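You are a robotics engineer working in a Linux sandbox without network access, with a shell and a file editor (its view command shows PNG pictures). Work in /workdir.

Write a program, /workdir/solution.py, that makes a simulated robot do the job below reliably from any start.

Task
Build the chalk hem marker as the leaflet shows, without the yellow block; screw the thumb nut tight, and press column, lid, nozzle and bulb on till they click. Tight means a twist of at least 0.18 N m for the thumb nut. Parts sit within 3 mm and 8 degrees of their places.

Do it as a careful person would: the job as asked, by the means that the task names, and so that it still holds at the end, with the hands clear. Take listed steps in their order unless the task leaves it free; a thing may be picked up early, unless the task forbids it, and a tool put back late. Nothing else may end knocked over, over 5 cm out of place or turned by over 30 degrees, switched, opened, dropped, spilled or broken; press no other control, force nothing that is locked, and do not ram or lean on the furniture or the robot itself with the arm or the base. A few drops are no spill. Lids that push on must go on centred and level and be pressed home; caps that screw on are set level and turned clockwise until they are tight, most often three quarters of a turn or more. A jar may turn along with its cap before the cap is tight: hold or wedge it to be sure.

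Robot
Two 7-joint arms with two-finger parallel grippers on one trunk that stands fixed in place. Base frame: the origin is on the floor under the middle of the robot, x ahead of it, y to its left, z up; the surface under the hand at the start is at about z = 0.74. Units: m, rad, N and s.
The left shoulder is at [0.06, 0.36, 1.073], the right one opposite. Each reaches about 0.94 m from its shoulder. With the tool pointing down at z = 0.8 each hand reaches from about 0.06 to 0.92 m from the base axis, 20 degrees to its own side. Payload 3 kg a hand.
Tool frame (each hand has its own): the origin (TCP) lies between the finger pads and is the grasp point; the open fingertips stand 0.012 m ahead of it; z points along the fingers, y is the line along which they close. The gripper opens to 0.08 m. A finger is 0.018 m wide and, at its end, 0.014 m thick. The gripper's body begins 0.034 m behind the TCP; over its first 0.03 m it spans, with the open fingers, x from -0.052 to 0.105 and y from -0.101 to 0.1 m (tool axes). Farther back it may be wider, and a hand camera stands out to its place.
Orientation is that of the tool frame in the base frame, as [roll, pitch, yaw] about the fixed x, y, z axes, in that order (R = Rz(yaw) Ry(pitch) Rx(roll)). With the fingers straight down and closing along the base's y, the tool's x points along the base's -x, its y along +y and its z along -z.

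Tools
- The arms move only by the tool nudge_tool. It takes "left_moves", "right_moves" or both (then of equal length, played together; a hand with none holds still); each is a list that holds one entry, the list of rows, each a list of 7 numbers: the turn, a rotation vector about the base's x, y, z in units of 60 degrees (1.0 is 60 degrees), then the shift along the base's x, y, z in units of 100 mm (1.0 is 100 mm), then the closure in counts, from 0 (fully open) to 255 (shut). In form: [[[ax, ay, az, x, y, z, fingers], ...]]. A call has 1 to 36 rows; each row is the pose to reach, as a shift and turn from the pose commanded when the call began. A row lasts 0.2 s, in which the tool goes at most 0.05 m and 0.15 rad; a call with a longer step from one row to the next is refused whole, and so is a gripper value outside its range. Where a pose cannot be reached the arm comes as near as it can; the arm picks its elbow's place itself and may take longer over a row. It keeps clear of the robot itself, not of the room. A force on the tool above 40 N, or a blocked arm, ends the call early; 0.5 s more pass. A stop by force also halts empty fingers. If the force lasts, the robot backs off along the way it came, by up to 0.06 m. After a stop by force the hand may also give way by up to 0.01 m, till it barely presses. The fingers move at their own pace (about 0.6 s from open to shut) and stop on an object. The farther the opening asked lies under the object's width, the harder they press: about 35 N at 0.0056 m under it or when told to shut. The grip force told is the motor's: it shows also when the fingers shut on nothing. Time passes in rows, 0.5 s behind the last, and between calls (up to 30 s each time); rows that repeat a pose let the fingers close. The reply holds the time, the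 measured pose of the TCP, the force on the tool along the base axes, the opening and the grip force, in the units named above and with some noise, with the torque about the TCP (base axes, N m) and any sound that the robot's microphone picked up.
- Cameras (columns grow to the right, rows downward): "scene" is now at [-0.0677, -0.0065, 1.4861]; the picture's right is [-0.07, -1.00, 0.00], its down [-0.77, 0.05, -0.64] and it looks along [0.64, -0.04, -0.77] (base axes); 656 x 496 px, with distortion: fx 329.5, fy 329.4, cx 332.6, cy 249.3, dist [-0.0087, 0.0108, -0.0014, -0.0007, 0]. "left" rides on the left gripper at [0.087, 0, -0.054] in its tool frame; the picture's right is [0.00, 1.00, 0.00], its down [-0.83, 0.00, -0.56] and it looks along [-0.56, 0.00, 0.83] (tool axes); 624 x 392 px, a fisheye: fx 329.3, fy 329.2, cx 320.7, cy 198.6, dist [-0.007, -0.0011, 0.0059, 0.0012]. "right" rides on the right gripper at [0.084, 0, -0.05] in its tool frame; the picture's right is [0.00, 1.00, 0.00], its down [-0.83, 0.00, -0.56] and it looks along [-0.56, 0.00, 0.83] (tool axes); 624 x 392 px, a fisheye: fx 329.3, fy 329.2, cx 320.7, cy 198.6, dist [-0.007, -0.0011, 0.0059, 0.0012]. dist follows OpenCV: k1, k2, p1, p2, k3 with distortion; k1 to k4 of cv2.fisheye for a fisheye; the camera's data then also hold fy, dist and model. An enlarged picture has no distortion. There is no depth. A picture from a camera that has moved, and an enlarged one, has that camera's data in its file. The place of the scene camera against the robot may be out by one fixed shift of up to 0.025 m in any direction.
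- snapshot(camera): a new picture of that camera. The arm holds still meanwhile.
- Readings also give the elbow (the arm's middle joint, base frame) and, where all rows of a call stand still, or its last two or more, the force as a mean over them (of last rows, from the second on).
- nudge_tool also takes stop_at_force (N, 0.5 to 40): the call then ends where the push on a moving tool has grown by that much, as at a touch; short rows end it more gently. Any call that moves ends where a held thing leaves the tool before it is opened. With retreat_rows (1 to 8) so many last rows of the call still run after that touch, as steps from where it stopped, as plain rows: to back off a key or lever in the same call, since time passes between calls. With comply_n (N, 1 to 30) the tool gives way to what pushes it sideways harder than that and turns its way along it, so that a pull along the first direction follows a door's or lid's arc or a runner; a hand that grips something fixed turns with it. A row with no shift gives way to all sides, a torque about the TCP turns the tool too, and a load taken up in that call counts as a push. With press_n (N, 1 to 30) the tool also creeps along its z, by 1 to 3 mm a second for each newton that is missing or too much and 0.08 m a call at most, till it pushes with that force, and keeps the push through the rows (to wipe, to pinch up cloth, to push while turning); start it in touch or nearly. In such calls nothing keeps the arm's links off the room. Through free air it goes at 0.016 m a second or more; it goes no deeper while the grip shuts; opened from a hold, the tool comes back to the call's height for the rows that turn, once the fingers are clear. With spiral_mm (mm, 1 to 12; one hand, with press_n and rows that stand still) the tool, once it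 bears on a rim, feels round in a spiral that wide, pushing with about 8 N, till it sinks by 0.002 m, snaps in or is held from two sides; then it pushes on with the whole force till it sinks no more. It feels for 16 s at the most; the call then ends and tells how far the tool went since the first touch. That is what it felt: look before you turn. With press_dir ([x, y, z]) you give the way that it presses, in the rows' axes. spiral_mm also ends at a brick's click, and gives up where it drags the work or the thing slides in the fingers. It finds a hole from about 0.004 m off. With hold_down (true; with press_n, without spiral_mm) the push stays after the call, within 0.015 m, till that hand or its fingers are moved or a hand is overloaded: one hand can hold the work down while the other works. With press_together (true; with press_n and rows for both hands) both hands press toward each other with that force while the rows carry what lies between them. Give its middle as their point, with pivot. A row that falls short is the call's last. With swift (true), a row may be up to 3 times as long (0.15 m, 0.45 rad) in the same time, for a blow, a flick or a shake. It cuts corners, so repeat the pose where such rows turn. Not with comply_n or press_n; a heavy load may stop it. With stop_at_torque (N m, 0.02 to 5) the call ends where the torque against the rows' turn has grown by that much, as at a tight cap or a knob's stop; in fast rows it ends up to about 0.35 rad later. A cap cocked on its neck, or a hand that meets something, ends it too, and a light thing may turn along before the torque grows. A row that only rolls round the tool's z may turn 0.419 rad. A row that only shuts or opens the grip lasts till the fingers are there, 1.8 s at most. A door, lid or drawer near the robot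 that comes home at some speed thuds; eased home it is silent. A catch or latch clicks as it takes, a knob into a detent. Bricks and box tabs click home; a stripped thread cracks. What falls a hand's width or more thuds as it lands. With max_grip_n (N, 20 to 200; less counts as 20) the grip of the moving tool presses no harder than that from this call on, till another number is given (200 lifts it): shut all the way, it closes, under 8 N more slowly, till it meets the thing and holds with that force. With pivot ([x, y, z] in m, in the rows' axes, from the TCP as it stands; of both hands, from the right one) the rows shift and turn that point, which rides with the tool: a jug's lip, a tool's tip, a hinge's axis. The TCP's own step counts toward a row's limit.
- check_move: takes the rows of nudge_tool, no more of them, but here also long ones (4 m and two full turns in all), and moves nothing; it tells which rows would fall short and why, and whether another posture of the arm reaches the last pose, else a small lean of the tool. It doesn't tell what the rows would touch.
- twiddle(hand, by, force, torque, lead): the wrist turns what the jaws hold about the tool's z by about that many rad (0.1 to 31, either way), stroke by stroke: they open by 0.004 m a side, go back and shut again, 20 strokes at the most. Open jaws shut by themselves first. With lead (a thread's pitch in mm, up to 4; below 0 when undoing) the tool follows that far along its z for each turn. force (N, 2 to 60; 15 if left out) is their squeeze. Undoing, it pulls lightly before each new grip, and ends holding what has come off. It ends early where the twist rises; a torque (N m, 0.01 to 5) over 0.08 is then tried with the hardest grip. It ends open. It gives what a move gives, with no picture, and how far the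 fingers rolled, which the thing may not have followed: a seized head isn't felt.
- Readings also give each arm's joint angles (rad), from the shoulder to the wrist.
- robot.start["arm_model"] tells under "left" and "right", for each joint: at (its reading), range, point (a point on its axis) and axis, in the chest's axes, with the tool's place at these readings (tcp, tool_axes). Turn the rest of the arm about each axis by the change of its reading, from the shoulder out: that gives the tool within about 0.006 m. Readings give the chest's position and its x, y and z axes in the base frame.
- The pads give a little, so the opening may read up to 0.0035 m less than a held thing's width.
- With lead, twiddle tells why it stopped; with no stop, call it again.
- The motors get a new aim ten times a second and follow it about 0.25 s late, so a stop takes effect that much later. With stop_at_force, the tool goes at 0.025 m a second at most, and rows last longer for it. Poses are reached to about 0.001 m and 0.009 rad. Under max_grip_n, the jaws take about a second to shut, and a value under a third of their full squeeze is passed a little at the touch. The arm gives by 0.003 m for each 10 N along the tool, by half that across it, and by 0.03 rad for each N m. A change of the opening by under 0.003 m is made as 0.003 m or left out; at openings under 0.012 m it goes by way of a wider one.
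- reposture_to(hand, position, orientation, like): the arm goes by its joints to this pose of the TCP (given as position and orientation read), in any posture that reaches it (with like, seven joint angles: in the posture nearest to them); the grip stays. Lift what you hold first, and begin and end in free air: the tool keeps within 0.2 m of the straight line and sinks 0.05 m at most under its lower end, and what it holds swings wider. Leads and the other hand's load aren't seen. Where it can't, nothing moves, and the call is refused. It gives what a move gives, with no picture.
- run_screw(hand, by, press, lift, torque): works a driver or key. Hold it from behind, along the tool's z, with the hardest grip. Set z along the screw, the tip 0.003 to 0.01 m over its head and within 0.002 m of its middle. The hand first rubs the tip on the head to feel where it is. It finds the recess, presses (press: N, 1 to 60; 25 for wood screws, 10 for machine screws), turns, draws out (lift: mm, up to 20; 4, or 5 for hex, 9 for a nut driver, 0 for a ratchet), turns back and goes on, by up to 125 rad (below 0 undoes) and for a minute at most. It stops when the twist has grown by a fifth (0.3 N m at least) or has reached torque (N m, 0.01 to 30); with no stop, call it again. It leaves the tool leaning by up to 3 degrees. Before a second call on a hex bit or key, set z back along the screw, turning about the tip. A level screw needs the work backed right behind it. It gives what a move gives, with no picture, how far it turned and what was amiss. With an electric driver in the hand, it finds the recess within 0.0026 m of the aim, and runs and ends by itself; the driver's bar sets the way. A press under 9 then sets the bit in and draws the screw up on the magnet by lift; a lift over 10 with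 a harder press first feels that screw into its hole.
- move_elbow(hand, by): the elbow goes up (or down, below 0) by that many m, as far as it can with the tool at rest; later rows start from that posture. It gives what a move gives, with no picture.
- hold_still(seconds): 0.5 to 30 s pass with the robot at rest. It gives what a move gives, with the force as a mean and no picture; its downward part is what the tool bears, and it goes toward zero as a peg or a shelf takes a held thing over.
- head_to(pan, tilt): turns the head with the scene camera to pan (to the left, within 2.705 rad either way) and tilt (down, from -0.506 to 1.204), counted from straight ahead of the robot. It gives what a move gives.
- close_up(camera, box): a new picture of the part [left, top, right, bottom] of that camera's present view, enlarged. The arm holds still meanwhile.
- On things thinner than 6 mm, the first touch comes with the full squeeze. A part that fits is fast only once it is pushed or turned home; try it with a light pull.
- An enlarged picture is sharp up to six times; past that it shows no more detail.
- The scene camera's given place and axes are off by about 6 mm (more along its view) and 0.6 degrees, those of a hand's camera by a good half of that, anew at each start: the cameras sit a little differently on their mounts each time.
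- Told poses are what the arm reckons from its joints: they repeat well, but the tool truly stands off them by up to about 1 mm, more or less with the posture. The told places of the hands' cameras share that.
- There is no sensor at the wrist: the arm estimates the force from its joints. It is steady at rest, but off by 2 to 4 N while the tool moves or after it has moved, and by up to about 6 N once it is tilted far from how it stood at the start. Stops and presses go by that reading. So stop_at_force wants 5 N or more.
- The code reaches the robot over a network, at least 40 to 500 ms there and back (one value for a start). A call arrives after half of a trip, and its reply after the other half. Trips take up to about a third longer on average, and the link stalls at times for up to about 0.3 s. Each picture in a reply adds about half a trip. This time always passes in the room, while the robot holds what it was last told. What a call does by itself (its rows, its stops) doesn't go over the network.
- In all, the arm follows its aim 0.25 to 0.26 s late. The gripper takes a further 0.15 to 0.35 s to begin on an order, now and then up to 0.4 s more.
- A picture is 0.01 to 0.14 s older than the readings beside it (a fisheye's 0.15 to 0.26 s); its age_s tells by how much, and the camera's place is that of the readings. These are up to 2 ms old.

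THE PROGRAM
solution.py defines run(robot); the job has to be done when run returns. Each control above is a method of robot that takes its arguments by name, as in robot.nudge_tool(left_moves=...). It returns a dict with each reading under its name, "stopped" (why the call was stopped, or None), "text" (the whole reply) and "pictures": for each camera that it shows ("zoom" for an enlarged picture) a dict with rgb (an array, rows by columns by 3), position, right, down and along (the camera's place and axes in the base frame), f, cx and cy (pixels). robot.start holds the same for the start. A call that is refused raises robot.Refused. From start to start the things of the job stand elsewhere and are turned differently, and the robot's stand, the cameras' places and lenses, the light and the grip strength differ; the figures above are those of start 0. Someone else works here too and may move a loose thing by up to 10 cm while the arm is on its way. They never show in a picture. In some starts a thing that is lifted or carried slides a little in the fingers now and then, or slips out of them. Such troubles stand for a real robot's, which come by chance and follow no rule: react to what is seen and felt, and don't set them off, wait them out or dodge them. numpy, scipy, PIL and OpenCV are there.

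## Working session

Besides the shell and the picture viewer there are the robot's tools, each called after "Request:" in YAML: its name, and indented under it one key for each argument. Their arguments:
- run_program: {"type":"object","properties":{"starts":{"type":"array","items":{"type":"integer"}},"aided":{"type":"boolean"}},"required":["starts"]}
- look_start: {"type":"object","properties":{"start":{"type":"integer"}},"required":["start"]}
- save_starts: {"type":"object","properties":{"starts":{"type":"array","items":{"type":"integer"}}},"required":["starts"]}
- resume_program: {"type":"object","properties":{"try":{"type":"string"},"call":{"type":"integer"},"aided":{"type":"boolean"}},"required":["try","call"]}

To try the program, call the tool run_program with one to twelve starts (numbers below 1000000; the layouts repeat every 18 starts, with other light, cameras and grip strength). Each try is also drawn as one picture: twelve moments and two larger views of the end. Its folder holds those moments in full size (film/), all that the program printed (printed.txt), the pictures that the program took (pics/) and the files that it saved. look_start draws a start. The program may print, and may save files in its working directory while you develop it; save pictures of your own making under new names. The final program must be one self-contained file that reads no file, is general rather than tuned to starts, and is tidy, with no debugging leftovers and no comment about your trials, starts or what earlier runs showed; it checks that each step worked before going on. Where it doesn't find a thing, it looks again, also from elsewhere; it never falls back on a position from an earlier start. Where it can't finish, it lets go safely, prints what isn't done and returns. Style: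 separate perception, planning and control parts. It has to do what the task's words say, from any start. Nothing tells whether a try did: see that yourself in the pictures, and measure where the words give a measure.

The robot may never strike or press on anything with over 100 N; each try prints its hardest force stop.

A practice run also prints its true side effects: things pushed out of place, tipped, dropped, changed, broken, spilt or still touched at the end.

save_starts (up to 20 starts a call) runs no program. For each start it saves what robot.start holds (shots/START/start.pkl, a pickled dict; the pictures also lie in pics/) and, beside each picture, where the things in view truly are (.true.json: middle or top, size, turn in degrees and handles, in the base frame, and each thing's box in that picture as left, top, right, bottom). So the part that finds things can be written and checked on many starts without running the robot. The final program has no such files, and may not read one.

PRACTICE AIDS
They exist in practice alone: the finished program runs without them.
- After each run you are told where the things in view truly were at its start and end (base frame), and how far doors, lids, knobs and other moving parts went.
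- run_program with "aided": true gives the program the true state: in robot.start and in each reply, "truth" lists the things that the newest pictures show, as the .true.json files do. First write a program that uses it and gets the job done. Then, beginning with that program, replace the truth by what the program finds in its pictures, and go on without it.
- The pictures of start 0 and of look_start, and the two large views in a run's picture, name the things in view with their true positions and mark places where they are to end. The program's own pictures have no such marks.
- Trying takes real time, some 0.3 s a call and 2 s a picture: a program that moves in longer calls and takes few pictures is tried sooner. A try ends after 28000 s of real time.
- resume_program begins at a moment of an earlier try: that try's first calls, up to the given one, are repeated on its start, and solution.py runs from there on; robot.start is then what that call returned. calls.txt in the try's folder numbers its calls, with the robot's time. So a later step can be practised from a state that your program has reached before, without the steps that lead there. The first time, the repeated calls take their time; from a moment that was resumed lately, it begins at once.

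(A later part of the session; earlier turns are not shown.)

```bash
cd /workdir
cat src/50_arm.py src/55_route.py
```

```text
# =============================================================================
# Planning: reach and clearance
# =============================================================================

class ArmModel:
    """Forward and inverse kinematics of one arm, for many poses at once."""

    REST = np.array([0.15, 0.1, 0.0, 2.0, 0.0, 1.1, 0.0])
    LOW = np.array([-1.9, -1.5, -1.4, 0.62, -1.9, 0.12])       # the postures that plans keep to
    HIGH = np.array([1.9, 1.55, 1.4, 2.7, 1.9, 2.9])

    def __init__(self, told, chest):
        self.zero = np.array(told["at"])
        self.roll_range = np.array(told["range"][6])
        self.points = np.array(told["point"]) + chest
        self.axes = unit(np.array(told["axis"]))
        self.tool = frame(np.array(told["tcp"]) + chest, np.array(told["tool_axes"]).T)
        self.roll_sign = np.sign(self.axes[6] @ self.tool[:3, 2])
        self.shoulder = self.points[0]
        self.solved = {}
        self.shunned = []       # tool poses at which something went wrong

    def forward(self, joints):
        """Tool poses, and the points and axes of the joints, for rows of joint angles."""
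        count = len(joints)
        rotation, shift = np.tile(np.eye(3), (count, 1, 1)), np.zeros((count, 3))
        points, axes = np.zeros((2, count, 7, 3))
        for k, (point, axis) in enumerate(zip(self.points, self.axes)):
            points[:, k], axes[:, k] = rotation @ point + shift, rotation @ axis
            angle = (joints[:, k] - self.zero[k])[:, None, None]
            cross = np.cross(np.eye(3), axis)
            rotation = rotation @ (np.eye(3) + np.sin(angle) * cross + (1 - np.cos(angle)) * cross @ cross)
            shift = points[:, k] - rotation @ point
        poses = np.tile(np.eye(4), (count, 1, 1))
        poses[:, :3, :3], poses[:, :3, 3] = rotation, shift
        return poses @ self.tool, points, axes

    def solve(self, poses, seed=None, rounds=30):
        """Joint angles for tool poses, and how comfortably each is reached (below 0: not at all)."""
        poses = np.asarray(poses).reshape(-1, 4, 4)
        joints = np.tile(self.REST if seed is None else seed, (len(poses), 1))
        for k in range(rounds):
            reached, points, axes = self.forward(joints)
            error = np.c_[poses[:, :3, 3] - reached[:, :3, 3], 0.3 * np.cross(reached[:, :3, 2], poses[:, :3, 2])]
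            jacobian = np.concatenate([np.cross(axes, reached[:, None, :3, 3] - points), 0.3 * axes], 2)[:, :6]
            jacobian[..., 3:] -= reached[:, None, :3, 2] * np.sum(jacobian[..., 3:] * reached[:, None, :3, 2], 2,
                                                                  keepdims=True)
            ease = (self.REST - joints)[:, :6] * [0.1, 0, 0.25, 0, 0.1, 0.05] * (k < rounds - 6)
            rest = error - np.einsum("njk,nj->nk", jacobian, ease)
            gram = jacobian.transpose(0, 2, 1) @ jacobian + 3e-4 * np.eye(6)
            step = ease + (jacobian @ np.linalg.solve(gram, rest[..., None]))[..., 0]
            step *= np.minimum(1, 0.4 / np.maximum(np.abs(step).max(1, keepdims=True), 1e-9))
            joints[:, :6] = np.clip(joints[:, :6] + step, self.LOW - 0.1, self.HIGH + 0.1)
        reached = self.forward(joints)[0]
        local = reached[:, :3, :3].transpose(0, 2, 1) @ poses[:, :3, :3]
        roll = joints[:, 6] + self.roll_sign * np.arctan2(local[:, 1, 0], local[:, 0, 0])
        middle = self.roll_range.mean()
        joints[:, 6] = (roll - middle + np.pi) % (2 * np.pi) + middle - np.pi
        margins = np.c_[joints[:, :6] - self.LOW, self.HIGH - joints[:, :6],
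                        np.ptp(self.roll_range) / 2 - 0.25 - np.abs(joints[:, 6] - middle)]
        missed = (np.linalg.norm(reached[:, :3, 3] - poses[:, :3, 3], axis=1) > 1 * MM) | (local[:, 2, 2] < 0.9999)
        return joints, np.where(missed, -1.0, margins.min(1))

    @staticmethod
    def cells(poses):
        """Keys that are equal for tool poses so close that one posture stands for all."""
        return np.c_[poses[:, :3, 3] / 0.015, poses[:, :3, 2] * 30, poses[:, :3, 0] * 30].round()

    def posture(self, pose):
        """Like solve, for one pose and only roughly."""
        key = tuple(self.cells(pose[None])[0])
        if key not in self.solved:
            self.solved[key] = [result[0] for result in self.solve(pose)]
        return self.solved[key]

    def distrust(self, poses):
        """For each tool pose, how many of the shunned ones it is like."""
        return sum((np.linalg.norm(poses[:, :3, 3] - other[:3, 3], axis=1) < 0.02)
                   & (np.sum(poses[:, :3, :3] * other[:3, :3], (1, 2)) > 1 + 2 * np.cos(20 * DEG)) for other in self.shunned)

    def limb_balls(self, joints):
        """Centres of the balls (LIMB_RADIUS) that hold the forearm and the wrist."""
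        points = self.forward(joints.reshape(-1, 7))[1]
        shares = np.array([0, 0.2, 0.4, 0.6])[:, None]
        forearm = points[:, None, 5] + shares * (points[:, None, 3] - points[:, None, 5])
        return forearm.reshape(*joints.shape[:-1], 4, 3)


LIMB_RADIUS = 0.085
OPEN = 0.08         # the widest opening of the fingers
FINGERTIP = 0.012   # how far their tips stand ahead of the TCP


CAMERA_TURN = turn(-34 * DEG * Y)
HAND_BODY = np.array([[(-20, -102, -60), (20, 102, -34)],         # palm
                      [(-30, -102, -112), (30, 102, -60)],
                      [(-52, -18, -78), (-20, 18, -39)],          # box beside the palm
                      [(20, -8, -104), (56, 8, -78)],             # camera stalk
                      [(56, -8, -90), (86, 8, -62)],
                      [(-46, -90, -150), (46, 90, -100)],         # flange and wrist
                      [(-55, -55, -290), (55, 55, -150)]]) * MM
CAMERA_BOX = np.array([[(-13, -15, -28), (13, 15, 0)]]) * MM      # along the camera's axes, from its lens
CAMERA_PLACE = frame((0.085, 0, -0.052), CAMERA_TURN)


def finger_boxes(gap):
    """The fingers as boxes in the tool frame (lowest and highest corners); the first two are the tips."""
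    half = gap / 2 / MM
    finger = np.array([[(-9, half, -7), (9, half + 14.5, 12)],
                       [(-10, half + 7, -16), (10, half + 22, -7)],
                       [(-10.5, half + 12, -34), (10.5, half + 26.5, -16)]])
    mirrored = finger.copy()
    mirrored[:, :, 1] = -finger[:, ::-1, 1]
    return np.stack([finger, mirrored], 1).reshape(-1, 2, 3) * MM


def box_distances(boxes, points):
    """For each box, its distance to the nearest of the points (0 if one is inside)."""
    if not len(points):
        return np.full(len(boxes), 1.0)
    boxes, points = boxes.astype(np.float32), points.astype(np.float32)
    outside = np.maximum(np.maximum(boxes[:, None, 0] - points, points - boxes[:, None, 1]), 0)
    return np.sqrt(np.einsum("bpk,bpk->bp", outside, outside).min(1))


def box_corners(boxes):
    picks = np.array(list(itertools.product((0, 1), repeat=3)))
    return boxes[:, picks, np.arange(3)]


class Obstacles:
    """The surfaces that a hand must keep clear of."""

    def __init__(self, world, without=(), extra=()):
        self.world = world
        bodies = world.bodies(without) + list(extra)
        clouds = [carry(pose, shape.points) for shape, pose in bodies] + [carry(world.board, BOARD_RIM)]
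        self.points = np.concatenate(clouds)
        self.tree = cKDTree(self.points)

    def _distances(self, boxes, pose, points):
        corners = carry(pose, box_corners(boxes))
        above = (corners[..., 2] - self.world.floor(corners)).min(1)
        local = carry(inverse(pose), points)
        near = np.all((local > boxes[:, 0].min(0) - 0.04) & (local < boxes[:, 1].max(0) + 0.04), 1)
        return np.minimum(np.minimum(above, 0.04), box_distances(boxes, local[near]))

    def room(self, tool, gap, cargo=None):
        """Clearances, up to 4 cm: of the fingers, of the rest of the hand, and of a (shape, hold) cargo."""
        points = self.points[np.linalg.norm(self.points - carry(tool, (0, 0, -0.06)), axis=1) < 0.3]
        fingers = self._distances(finger_boxes(gap), tool, points).min()
        body = min(self._distances(HAND_BODY, tool, points).min(),
                   self._distances(CAMERA_BOX, tool @ CAMERA_PLACE, points).min())
        if cargo is None:
            return fingers, body, 0.04
        shape, hold = cargo
        box = np.array([[shape.corners.min(0), shape.corners.max(0)]])
        return fingers, body, self._distances(box, tool @ hold, points).min()

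    def limb_room(self, model, joints):
        """Clearance of the forearm, for each row of joint angles."""
        balls = model.limb_balls(joints)
        nearest = self.tree.query(balls, distance_upper_bound=0.2)[0]
        return np.minimum(nearest, balls[..., 2] - self.world.floor(balls)).min(-1) - LIMB_RADIUS


# =============================================================================
# Planning: routes and viewpoints
# =============================================================================

DOWN = np.diag([-1.0, 1.0, -1.0])     # the tool pointing down, its camera toward the robot
ROW_SHIFT, ROW_TURN = 0.045, 0.14     # the longest steps of a row


def between(start, goal, shares, roll=None):
    """Poses on the straight way from start to goal; roll is the turn about the tool's z on the way."""
    lean = turn_vector(swing(start[:3, 2], goal[:3, 2]))
    if roll is None:
        roll = short_roll(start, goal)
    return [frame(start[:3, 3] + s * (goal[:3, 3] - start[:3, 3]), turn(s * lean) @ start[:3, :3] @ turn(s * roll * Z))
            for s in shares]


def short_roll(start, goal):
    rest = (swing(start[:3, 2], goal[:3, 2]) @ start[:3, :3]).T @ goal[:3, :3]
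    return np.arctan2(rest[1, 0], rest[0, 0])


def straight(start, goal, step=ROW_SHIFT, roll=None):
    """Rows from start to goal; long ways begin and end at half speed."""
    roll = short_roll(start, goal) if roll is None else roll
    angle = np.hypot(angle_between(start[:3, 2], goal[:3, 2]), roll)
    rows = int(np.ceil(max(np.linalg.norm(goal[:3, 3] - start[:3, 3]) / step, angle / ROW_TURN, 1e-6)))
    shares = np.arange(1, rows + 1) / rows
    if rows > 1 and step > 0.02:
        shares = np.r_[shares - 0.5 / rows, 1.0]
    return between(start, goal, shares, roll)


def plan_route(model, joints, start, goal, obstacles, gap, cargo=None):
    """Rows that take the tool up, across and down to the goal clear of everything, or None."""
    bearings = [np.arctan2(*(pose[:2, 3] - model.shoulder[:2])[::-1]) for pose in (start, goal)]
    wanted = model.roll_sign * (model.solve(goal)[0][0, 6] - joints[6]) - (bearings[1] - bearings[0])
    roll = short_roll(start, goal)
    roll += 2 * np.pi * np.round((wanted - roll) / (2 * np.pi))
    inward = np.r_[model.shoulder[:2] + (0.42, 0), 0]
    ends = min(min(obstacles.room(pose, gap, cargo)) for pose in (start, goal))
    travel = np.linalg.norm((goal - start)[:2, 3]) + 0.1 * (abs(roll) + angle_between(start[:3, 2], goal[:3, 2]))
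    margin = min(0.025, max(0.8 * ends, 0.3 * travel))

    def clear(poses, least):
        return all(min(obstacles.room(pose, gap, cargo)) >= least for pose in poses)

    for rise, detour in itertools.product((0, 0.02, 0.04, 0.07, 0.1, 0.13, 0.17, 0.21, 0.26), (0, 0.4)):
        height = min(start[2, 3], goal[2, 3]) + rise
        first, last = (shifted(pose, max(height - pose[2, 3], 0) * Z) for pose in (start, goal))
        across = straight(first, last, roll=roll)
        if detour:
            bow = detour * (inward - (first[:3, 3] + last[:3, 3]) / 2) * (1, 1, 0)
            shares = np.linspace(0, 1, len(across) + int(np.pi * np.linalg.norm(bow) / ROW_SHIFT) + 2)[1:]
            across = [shifted(pose, np.sin(np.pi * s) * bow) for s, pose in zip(shares, between(first, last, shares, roll))]
        up = straight(start, first) if height > start[2, 3] else []
        down = straight(last, goal, 0.03) if height > goal[2, 3] else []
        if clear([first, last] + across, margin) and clear(up + down, min(0.7 * ends, 4 * MM)):
            solved, comfort = model.solve(up + across + down)
            if comfort.min() > -0.1 and obstacles.limb_room(model, solved).min() > -0.01:
                return up + across + down
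    return None


def plan_view(model, mount, tool, target, distance, obstacles, bodies, gap, avoid=(), slant=34 * DEG, margin=0.025):
    """A tool pose from which the hand's camera sees the target, or None.

    The view is about slant off the vertical, and comes from another side than the directions to avoid.
    """
    poses, costs = [], []
    for yaw, pitch, stretch in itertools.product(np.arange(0, 360, 20) * DEG, np.array([-25, -12, 0, 12, 25]) * DEG,
                                                 (1.0, 1.3, 1.7)):
        rotation = turn(yaw * Z) @ turn(pitch * Y) @ DOWN
        along = rotation @ mount[:3, 2]
        pose = frame(target - distance * stretch * along - rotation @ mount[:3, 3], rotation)
        crowding = sum(ramp(angle_between(along, other), 50 * DEG, 0) for other in avoid)
        way = np.linalg.norm(pose[:3, 3] - tool[:3, 3]) + 0.1 * abs(short_roll(tool, pose))
        poses.append(pose)
        costs.append(way + 0.5 * abs(angle_between(along, -Z) - slant) + 0.6 * (stretch - 1) + 1.5 * crowding)
    joints, comfort = model.solve(poses)
    for k in np.argsort(np.array(costs) + 0.8 * ramp(comfort, 0.6, 0.1) + model.distrust(np.array(poses))):
        if comfort[k] < 0.1 or min(obstacles.room(poses[k], gap)) < margin or obstacles.limb_room(model, joints[k]) < 0:
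            continue
        if not hidden(carry(poses[k], mount[:3, 3]), target[None], bodies)[0]:
            return poses[k]
    return None


def plan_sight(model, mount, hover, spots, obstacles, bodies, gap, cargo):
    """The pose near a hovering one from which the hand's camera best sees some spots, past what the hand holds."""
    back, side = unit(np.cross(Z, hover[:3, 1])), hover[:3, 1]
    options = []
    for x, y, z in itertools.product((12, 30, 55, 0), (0, 30, -30, 60, -60), (0, 20)):
        shift = (x * back + y * side + z * Z) * MM
        pose = shifted(hover, shift)
        camera = pose @ mount
        local = carry(inverse(camera), spots)
        unseen = hidden(camera[:3, 3], spots, bodies + hand_bodies(pose, gap) + [(cargo[0], pose @ cargo[1])]) \
            | np.any(np.abs(local[:, :2]) > local[:, 2:] * (1.1, 0.75), 1)
        options.append((np.linalg.norm(shift - 8 * MM * back) + 0.15 * unseen.mean(), pose))
    for _, pose in sorted(options, key=lambda option: option[0]):
        if min(obstacles.room(pose, gap, cargo)) > 4 * MM and model.posture(pose)[1] > 0:
            return pose
    return hover


def plan_upright(model, tool, position, obstacles, gap):
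    """A pose with the fingers straight down at a position, rolled like the tool as far as there is room; or None."""
    poses = np.array([frame(position, turn(yaw * DEG * Z) @ DOWN) for yaw in range(0, 360, 15)])
    comfort = model.solve(poses)[1]
    for k in np.argsort([abs(short_roll(tool, pose)) for pose in poses] + 3 * ramp(comfort, 0.3, 0)):
        if comfort[k] > 0 and min(obstacles.room(poses[k], gap)) > 1 * MM:
            return poses[k]
    return None
```

```bash
cd /workdir && cat src/60_grasp.py; sed -n 1,200p src/20_mesh.py | grep -n "class Shape" -A45
```

```text
# =============================================================================
# Planning: grips and transfers
# =============================================================================


BACK_OFF = 0.055                            # a part is looked at from this far behind its grasp
HOVER = 0.016                               # and held this far over its guide while that is looked at
RELEASE = 7 * MM                            # the fingers open by this much to let go
GOOD_ENOUGH, STOP_OVER = 3.0, 1.0           # costs: of a transfer that needs no better, and of setting a part down
CROSSING = 0.24                             # how far a hand goes over to the other hand's side


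@dataclass
class Grip:
    tool: np.ndarray        # the tool's pose in the part's frame
    width: float
    cost: float


@dataclass
class Transfer:
    """One pick and one put: the tool's pose at the part, and the part's pose where it is let go."""
    hand: str
    grip: Grip
    pick: np.ndarray
    opening: float
    goal: np.ndarray
    final: bool
    cost: float


LEANS = sorted({sign * lean for lean in (0, 12, 22, 33, 45, 56, 68, 80, 90, 112, 135, 158) for sign in (1, -1)} | {180})


@functools.lru_cache(None)
def grips_of(name):
    """The ways to hold a part: pinches, leans about the closing axis, and places of the pads."""
    step, shape, grips = STEP_OF[name], SHAPES[name], []
    for pinch, side, lean in itertools.product(step.pinches, (0, 180) if step.symmetry == 1 else (0,), LEANS):
        middle, half = (pinch.high + pinch.low) / 2, (pinch.high - pinch.low) / 2
        faces = frame(middle * MM * Z, turn((side + pinch.spin) * DEG * Z) @ turn(pinch.tip * DEG * X))
        patch = np.array([(x, 0, z) for x in np.linspace(-1, 1, 9) * pinch.breadth for z in np.arange(0.25 - half, half, 0.5)])
        rotation = turn(lean * DEG * Y) @ DOWN
        backs = (0, 3, 6, 9) if lean and pinch.breadth else (0, 3, 6) if lean else (0,)
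        for depth, back in itertools.product(np.arange(-4, min(2 * half + 4, 20), 2 if half < 12 else 3), backs):
            tool = frame((half - depth) * MM * Z - (PAD_MIDDLE + back * MM) * rotation[:, 2], rotation)
            on_pad = np.abs(carry(inverse(tool), patch * MM) - PAD_MIDDLE * Z).max(1) < PAD_HALF - 0.5 * MM
            contact = on_pad.mean() * 2 * half * max(pinch.breadth * MM / PAD_HALF, 1)
            points = carry(inverse(faces @ tool), shape.points)
            if (contact < 4.5 or box_distances(finger_boxes((pinch.width + 3) * MM), points).min() == 0
                    or box_distances(HAND_BODY, points).min() < 4 * MM):
                continue
            cost = 1.2 * ramp(contact, 12, 4) ** 2 + 0.006 * abs(lean) + 0.03 * back + 0.01 * depth + 1.0 * bool(pinch.tip)
            grips.append(Grip(faces @ tool, pinch.width * MM, cost))
    return grips


def posture_costs(model, tools, world, widths):
    """A first, cheap rating of many tool poses for one arm; infinite where they are out of the question."""
    slant = np.arccos(np.clip(-tools[:, 2, 2], -1, 1))
    side = np.sign(model.shoulder[1])
    costs = np.where((slant < 62 * DEG) & (side * tools[:, 1, 3] > -CROSSING), 0.8 * slant ** 2, np.inf)
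    index = np.flatnonzero(np.isfinite(costs))
    if not len(index):
        return costs
    tips = np.repeat(box_corners(finger_boxes(0)[:2]).reshape(1, -1, 3), len(index), 0)
    tips[:, :, 1] += np.repeat([1, -1], 8) * widths[index, None] / 2
    body = np.r_[box_corners(HAND_BODY).reshape(-1, 3), carry(CAMERA_PLACE, box_corners(CAMERA_BOX)[0])]
    for corners, margin in ((tips, 1.2 * MM), (body[None], 5 * MM)):
        corners = corners @ tools[index, :3, :3].transpose(0, 2, 1) + tools[index, None, :3, 3]
        costs[index[(corners[..., 2] - world.floor(corners)).min(1) < margin]] = np.inf
    index = np.flatnonzero(np.isfinite(costs))
    _, first, group = np.unique(model.cells(tools[index]), axis=0, return_index=True, return_inverse=True)
    if len(first):
        comfort = model.solve(tools[index[first]])[1][group.ravel()]
        costs[index] += np.where(comfort < 0, np.inf, 1.0 * ramp(comfort, 0.35, 0) ** 2)
    return costs + 1.0 * ramp(side * tools[:, 1, 3], -0.05, -CROSSING) + 1.5 * model.distrust(tools)


class End:
    """One end of a transfer: for each arm and grip, the best of the alike poses of the part there."""

    def __init__(self, models, world, name, parts, check):
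        """parts[g] holds the part's poses to choose from for grip g; check rates a tool pose in full."""
        self.models, self.check, self.grips = models, check, grips_of(name)
        self.parts = parts
        self.tools = parts @ np.array([grip.tool for grip in self.grips])[:, None]
        widths = np.repeat([grip.width for grip in self.grips], parts.shape[1])
        self.bounds = {hand: posture_costs(model, self.tools.reshape(-1, 4, 4), world, widths).reshape(parts.shape[:2])
                       for hand, model in models.items()}

    def best(self, hand, g, limit):
        """(cost, tool, part, opening) of the best choice that costs less than the limit, or None."""
        found = None
        for k in np.argsort(self.bounds[hand][g]):
            bound = self.bounds[hand][g, k]
            if not bound < limit:
                break
            cost, opening = self.check(self.models[hand], self.tools[g, k], self.grips[g])
            if bound + cost < limit:
                limit, found = bound + cost, (bound + cost, self.tools[g, k], self.parts[g, k], opening)
        return found


def way_cost(model, obstacles, tools, opening, finger_margin=1.2 * MM):
    """The cost of how near the hand comes to things at these poses; infinite if too near or out of reach."""
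    fingers = body = 0.04
    for tool in tools:
        fingers, body = np.minimum((fingers, body), obstacles.room(tool, opening)[:2])
        if fingers < finger_margin or body < 1.5 * MM:
            return np.inf
    joints, comfort = map(np.array, zip(model.posture(tools[0]), model.posture(tools[-1])))
    if comfort.min() < 0 or obstacles.limb_room(model, joints).min() < 0:
        return np.inf
    return 0.5 * ramp(fingers, 4 * MM, 1 * MM) + 0.7 * ramp(body, 20 * MM, 2 * MM) ** 2


def backed(tool, distance):
    return shifted(tool, -distance * tool[:3, 2])


def pick_cost(obstacles, model, tool, grip):
    """The cost of going in to a grasp, and the widest opening for which there is room."""
    for penalty, spare in ((0, 16 * MM), (0.25, 10 * MM), (0.8, 6 * MM)):
        cost = way_cost(model, obstacles, [backed(tool, d) for d in (0, 0.015, 0.035, BACK_OFF)], grip.width + spare)
        if np.isfinite(cost):
            return cost + penalty, grip.width + spare
    return np.inf, None


def pick_end(models, world, name, pose):
    check = functools.partial(pick_cost, Obstacles(world, [name]))
    parts = pose @ spins(STEP_OF[name].symmetry)
    return End(models, world, name, np.repeat(parts[None], len(grips_of(name)), 0), check)


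def seat_end(models, world, name):
    step, obstacles = STEP_OF[name], Obstacles(world, [name])
    seat = seat_of(step, world)
    up, mouth = seat[:3, 2], carry(seat, step.entry * MM * Z)
    screens = world.bodies([name, step.on])

    def check(model, tool, grip):
        lifts = np.linspace(0, (step.entry - step.drop) * MM + HOVER, 4)
        cost = way_cost(model, obstacles, [shifted(tool, lift * up) for lift in lifts], grip.width + RELEASE, 0.8 * MM)
        if np.isfinite(cost):
            eye = carry(shifted(tool, lifts[-1] * up), CAMERA_PLACE[:3, 3])
            cost += 1.0 * hidden(eye, mouth[None], screens)[0]
        return cost, grip.width + RELEASE

    parts = shifted(seat, step.drop * MM * up) @ spins(step.symmetry)
    return End(models, world, name, np.repeat(parts[None], len(grips_of(name)), 0), check)


def table_end(models, world, name, rests, leeway):
    """Setting a part down at one of the resting poses, or up to leeway off them about the closing axis."""
    shape, obstacles = SHAPES[name], Obstacles(world, [name])
    offs = sorted({0, leeway, -leeway}, key=abs)

    @functools.lru_cache(None)
    def choices(axis):
        poses = [turned(rest, turn(off * rest[:3, :3] @ axis), carry(rest, shape.middle)) for off in offs for rest in rests]
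        return [world.rested(shape, pose) for pose in poses]

    def check(model, tool, grip):
        opening = min(grip.width + 2 * RELEASE, OPEN)
        return way_cost(model, obstacles, [tool, backed(tool, 0.025), backed(tool, BACK_OFF)], opening), opening

    parts = np.array([choices(tuple(grip.tool[:3, 1].round(3))) for grip in grips_of(name)])
    end = End(models, world, name, parts, check)
    end.bounds = {hand: bounds + 0.8 * np.repeat(offs, len(rests)).astype(bool) for hand, bounds in end.bounds.items()}
    return end


def least_cost(pick, put):
    """What a transfer between two ends costs at the least."""
    own = np.array([grip.cost for grip in pick.grips])
    return min((own + pick.bounds[hand].min(1) + put.bounds[hand].min(1)).min() for hand in pick.bounds)


def join(pick, put, final, favoured=None, limit=8.0):
    """The cheapest transfer between two ends that costs less than the limit, or None."""
    options = [(grip.cost + 0.15 * (hand != favoured) + pick.bounds[hand][g].min() + put.bounds[hand][g].min(), hand, g)
               for hand in pick.bounds for g, grip in enumerate(pick.grips)]
    best = None
    for bound, hand, g in sorted(options):
        if not bound < limit - 0.1:
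            break
        own = pick.grips[g].cost + 0.15 * (hand != favoured)
        there = put.best(hand, g, limit - own - pick.bounds[hand][g].min())
        here = there and pick.best(hand, g, limit - own - there[0])
        if here:
            limit = own + here[0] + there[0]
            best = Transfer(hand, pick.grips[g], here[1], here[3], there[2], final, limit)
    return best


def free_spots(world, name, count=4):
    """Places on the board with room for a hand all round, the best first."""
    grid = np.array([(x, y, 0) for x in np.arange(-0.12, 0.121, 0.02) for y in np.arange(-0.34, 0.341, 0.02)])
    spots = carry(world.board, grid)
    points = np.concatenate([carry(pose, shape.points[::5]) for shape, pose in world.bodies([name])])
    height = points[:, 2] - world.board[2, 3]
    room = np.minimum(cKDTree(points[:, :2]).query(spots[:, :2])[0] - SHAPES[name].radius,
                      cKDTree(points[height > 0.045, :2]).query(spots[:, :2])[0] - 0.08 if height.max() > 0.045 else 1)
    worth = np.minimum(room, 0.07) - 0.1 * np.abs(spots[:, 0] - 0.5) - 0.1 * np.maximum(np.abs(spots[:, 1]) - 0.17, 0)
    worth -= 0.03 * np.linalg.norm(spots - world.middle(name), axis=1)
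    chosen = []
    for k in np.argsort(-worth):
        if room[k] > 0.012 and all(np.linalg.norm(spots[k] - other) > 0.09 for other in chosen):
            chosen.append(spots[k])
    return chosen[:count]


def adapted(transfer, model, world, name):
    """The same transfer for the part's corrected pose, or None if it no longer suits."""
    was = transfer.pick @ inverse(transfer.grip.tool)
    pose = alike(name, world.poses[name], was)
    if angle_between(pose[:3, 2], was[:3, 2]) > 15 * DEG:
        return None
    obstacles = Obstacles(world, [name])
    for rise in (0, 1 * MM, 2 * MM):
        pick = shifted(pose @ transfer.grip.tool, rise * Z)
        cost, opening = pick_cost(obstacles, model, pick, transfer.grip)
        if np.isfinite(cost):
            return replace(transfer, pick=pick, opening=opening, grip=replace(transfer.grip, tool=inverse(pose) @ pick))
    return None


def rests_at(world, name, spot, rotation, count=12):
    """Poses in which a part rests at a spot, in so many steps of yaw."""
    shape = SHAPES[name]
    rest = world.rested(shape, frame(spot - rotation @ shape.middle, rotation))
    return [turned(rest, spin[:3, :3], spot) for spin in spins(count)]


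def plan_transfer(models, world, name, favoured=None):
    """The next transfer of a part: to its seat, else to stand it up on the board, else to lay it down afresh."""
    step, pose = STEP_OF[name], world.poses[name]
    pick, seat = pick_end(models, world, name, pose), seat_end(models, world, name)
    best = join(pick, seat, True, favoured)
    if best and best.cost < GOOD_ENOUGH:
        return best
    least, spots, stands = best.cost if best else np.inf, free_spots(world, name), []
    for spot in spots if name != "bulb" else []:
        stands.append(table_end(models, world, name, rests_at(world, name, spot, np.eye(3)), step.righting * DEG))
        first = join(pick, stands[-1], False, favoured)
        if first:
            upright = world.rested(SHAPES[name], level(first.goal))
            second = join(pick_end(models, world, name, upright), seat, True, first.hand)
            if second and first.cost + second.cost + STOP_OVER < least:
                best, least = first, first.cost + second.cost + STOP_OVER
        if least < 2 * GOOD_ENOUGH and best is first:
            break
    if best and least < 3 * GOOD_ENOUGH:
        return best
    lying = max(attitudes(name), key=lambda rotation: rotation[2] @ pose[2, :3])
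    onward = [seat] + stands[:1]
    for spot in spots:
        rests = rests_at(world, name, spot, lying, 8)
        picks = [pick_end(models, world, name, rest) for rest in rests]
        for k in np.argsort([min(least_cost(again, end) for end in onward) for again in picks]):
            second = next(filter(None, (join(picks[k], end, True, limit=5.0) for end in onward)), None)
            first = second and join(pick, table_end(models, world, name, list(rests[k] @ spins(step.symmetry)), 15 * DEG),
                                    False, favoured)
            if first:
                return first
    return best


49:class Shape:
50-    """A union of lofts, as triangles, as edges that a camera can see, and as surface points."""
51-
52-    def __init__(self, *solids, spacing=2.5 * MM):
53-        triangles, colours, edges = [], [], []
54-        for rings, band_colours, fillet in solids:
55-            a, b = rings[:-1], np.roll(rings[:-1], -1, 1)
56-            d, c = rings[1:], np.roll(rings[1:], -1, 1)
57-            normal = unit(np.cross(c - a, d - b))
58-            colour = np.repeat(np.array(band_colours)[:, None], rings.shape[1], 1)
59-            for corners in ((a, b, c), (a, c, d)):
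60-                triangles.append(np.stack(corners, 2).reshape(-1, 3, 3))
61-                colours.append(colour.ravel())
62-            for end, axis in ((b, 0), (d, 1)):
63-                pair = normal, np.roll(normal, 1, axis)
64-                tints = colour, np.roll(colour, 1, axis)
65-                convex = np.sum(((a + b + c + d) / 4 - a) * pair[1], -1) < 1e-9
66-                edges.append(np.dstack([a, end, *pair, *tints, convex, fillet * convex]).reshape(-1, 16))
67-        triangles, colours, edges = map(np.concatenate, (triangles, colours, edges))
68-        area = np.cross(triangles[:, 1] - triangles[:, 0], triangles[:, 2] - triangles[:, 0]) / 2
69-        real = np.linalg.norm(area, axis=1) > 1e-12
70-        self.triangles, self.normals = triangles[real], unit(area[real])
71-        self._keep_edges(edges)
72-        self._spread_points(np.linalg.norm(area[real], axis=1), colours[real], spacing)
73-        self.corners = np.unique(self.triangles.reshape(-1, 3).round(7), axis=0)
74-        self.probes = np.r_[self.corners, self.points[::len(self.points) // 300 + 1]]
75-        self.middle = (self.corners.min(0) + self.corners.max(0)) / 2
76-        self.radius = np.linalg.norm(self.corners - self.middle, axis=1).max()
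77-
78-    def _keep_edges(self, edges):
79-        bend = np.sum(edges[:, 6:9] * edges[:, 9:12], 1)
80-        painted = edges[:, 12] != edges[:, 13]
81-        long = np.linalg.norm(edges[:, :3] - edges[:, 3:6], axis=1) > 1e-6
82-        keep = long & (painted | (bend < 0.9999))
83-        edges = edges[keep]
84-        self.edge_ends = edges[:, :6].reshape(-1, 2, 3)
85-        self.edge_normals = edges[:, 6:12].reshape(-1, 2, 3)
86-        self.edge_colours = edges[:, 12:14].astype(int)
87-        self.edge_convex = edges[:, 14] > 0
88-        self.edge_fillet = edges[:, 15]
89-        self.edge_crease = (painted | (bend < np.cos(35 * DEG)))[keep]
90-
91-    def _spread_points(self, areas, colours, spacing):
92-        count = int(areas.sum() / spacing ** 2) + 1
93-        steps = np.arange(count)
94-        face = np.searchsorted(np.cumsum(areas), (steps + 0.5) / count * areas.sum())
```

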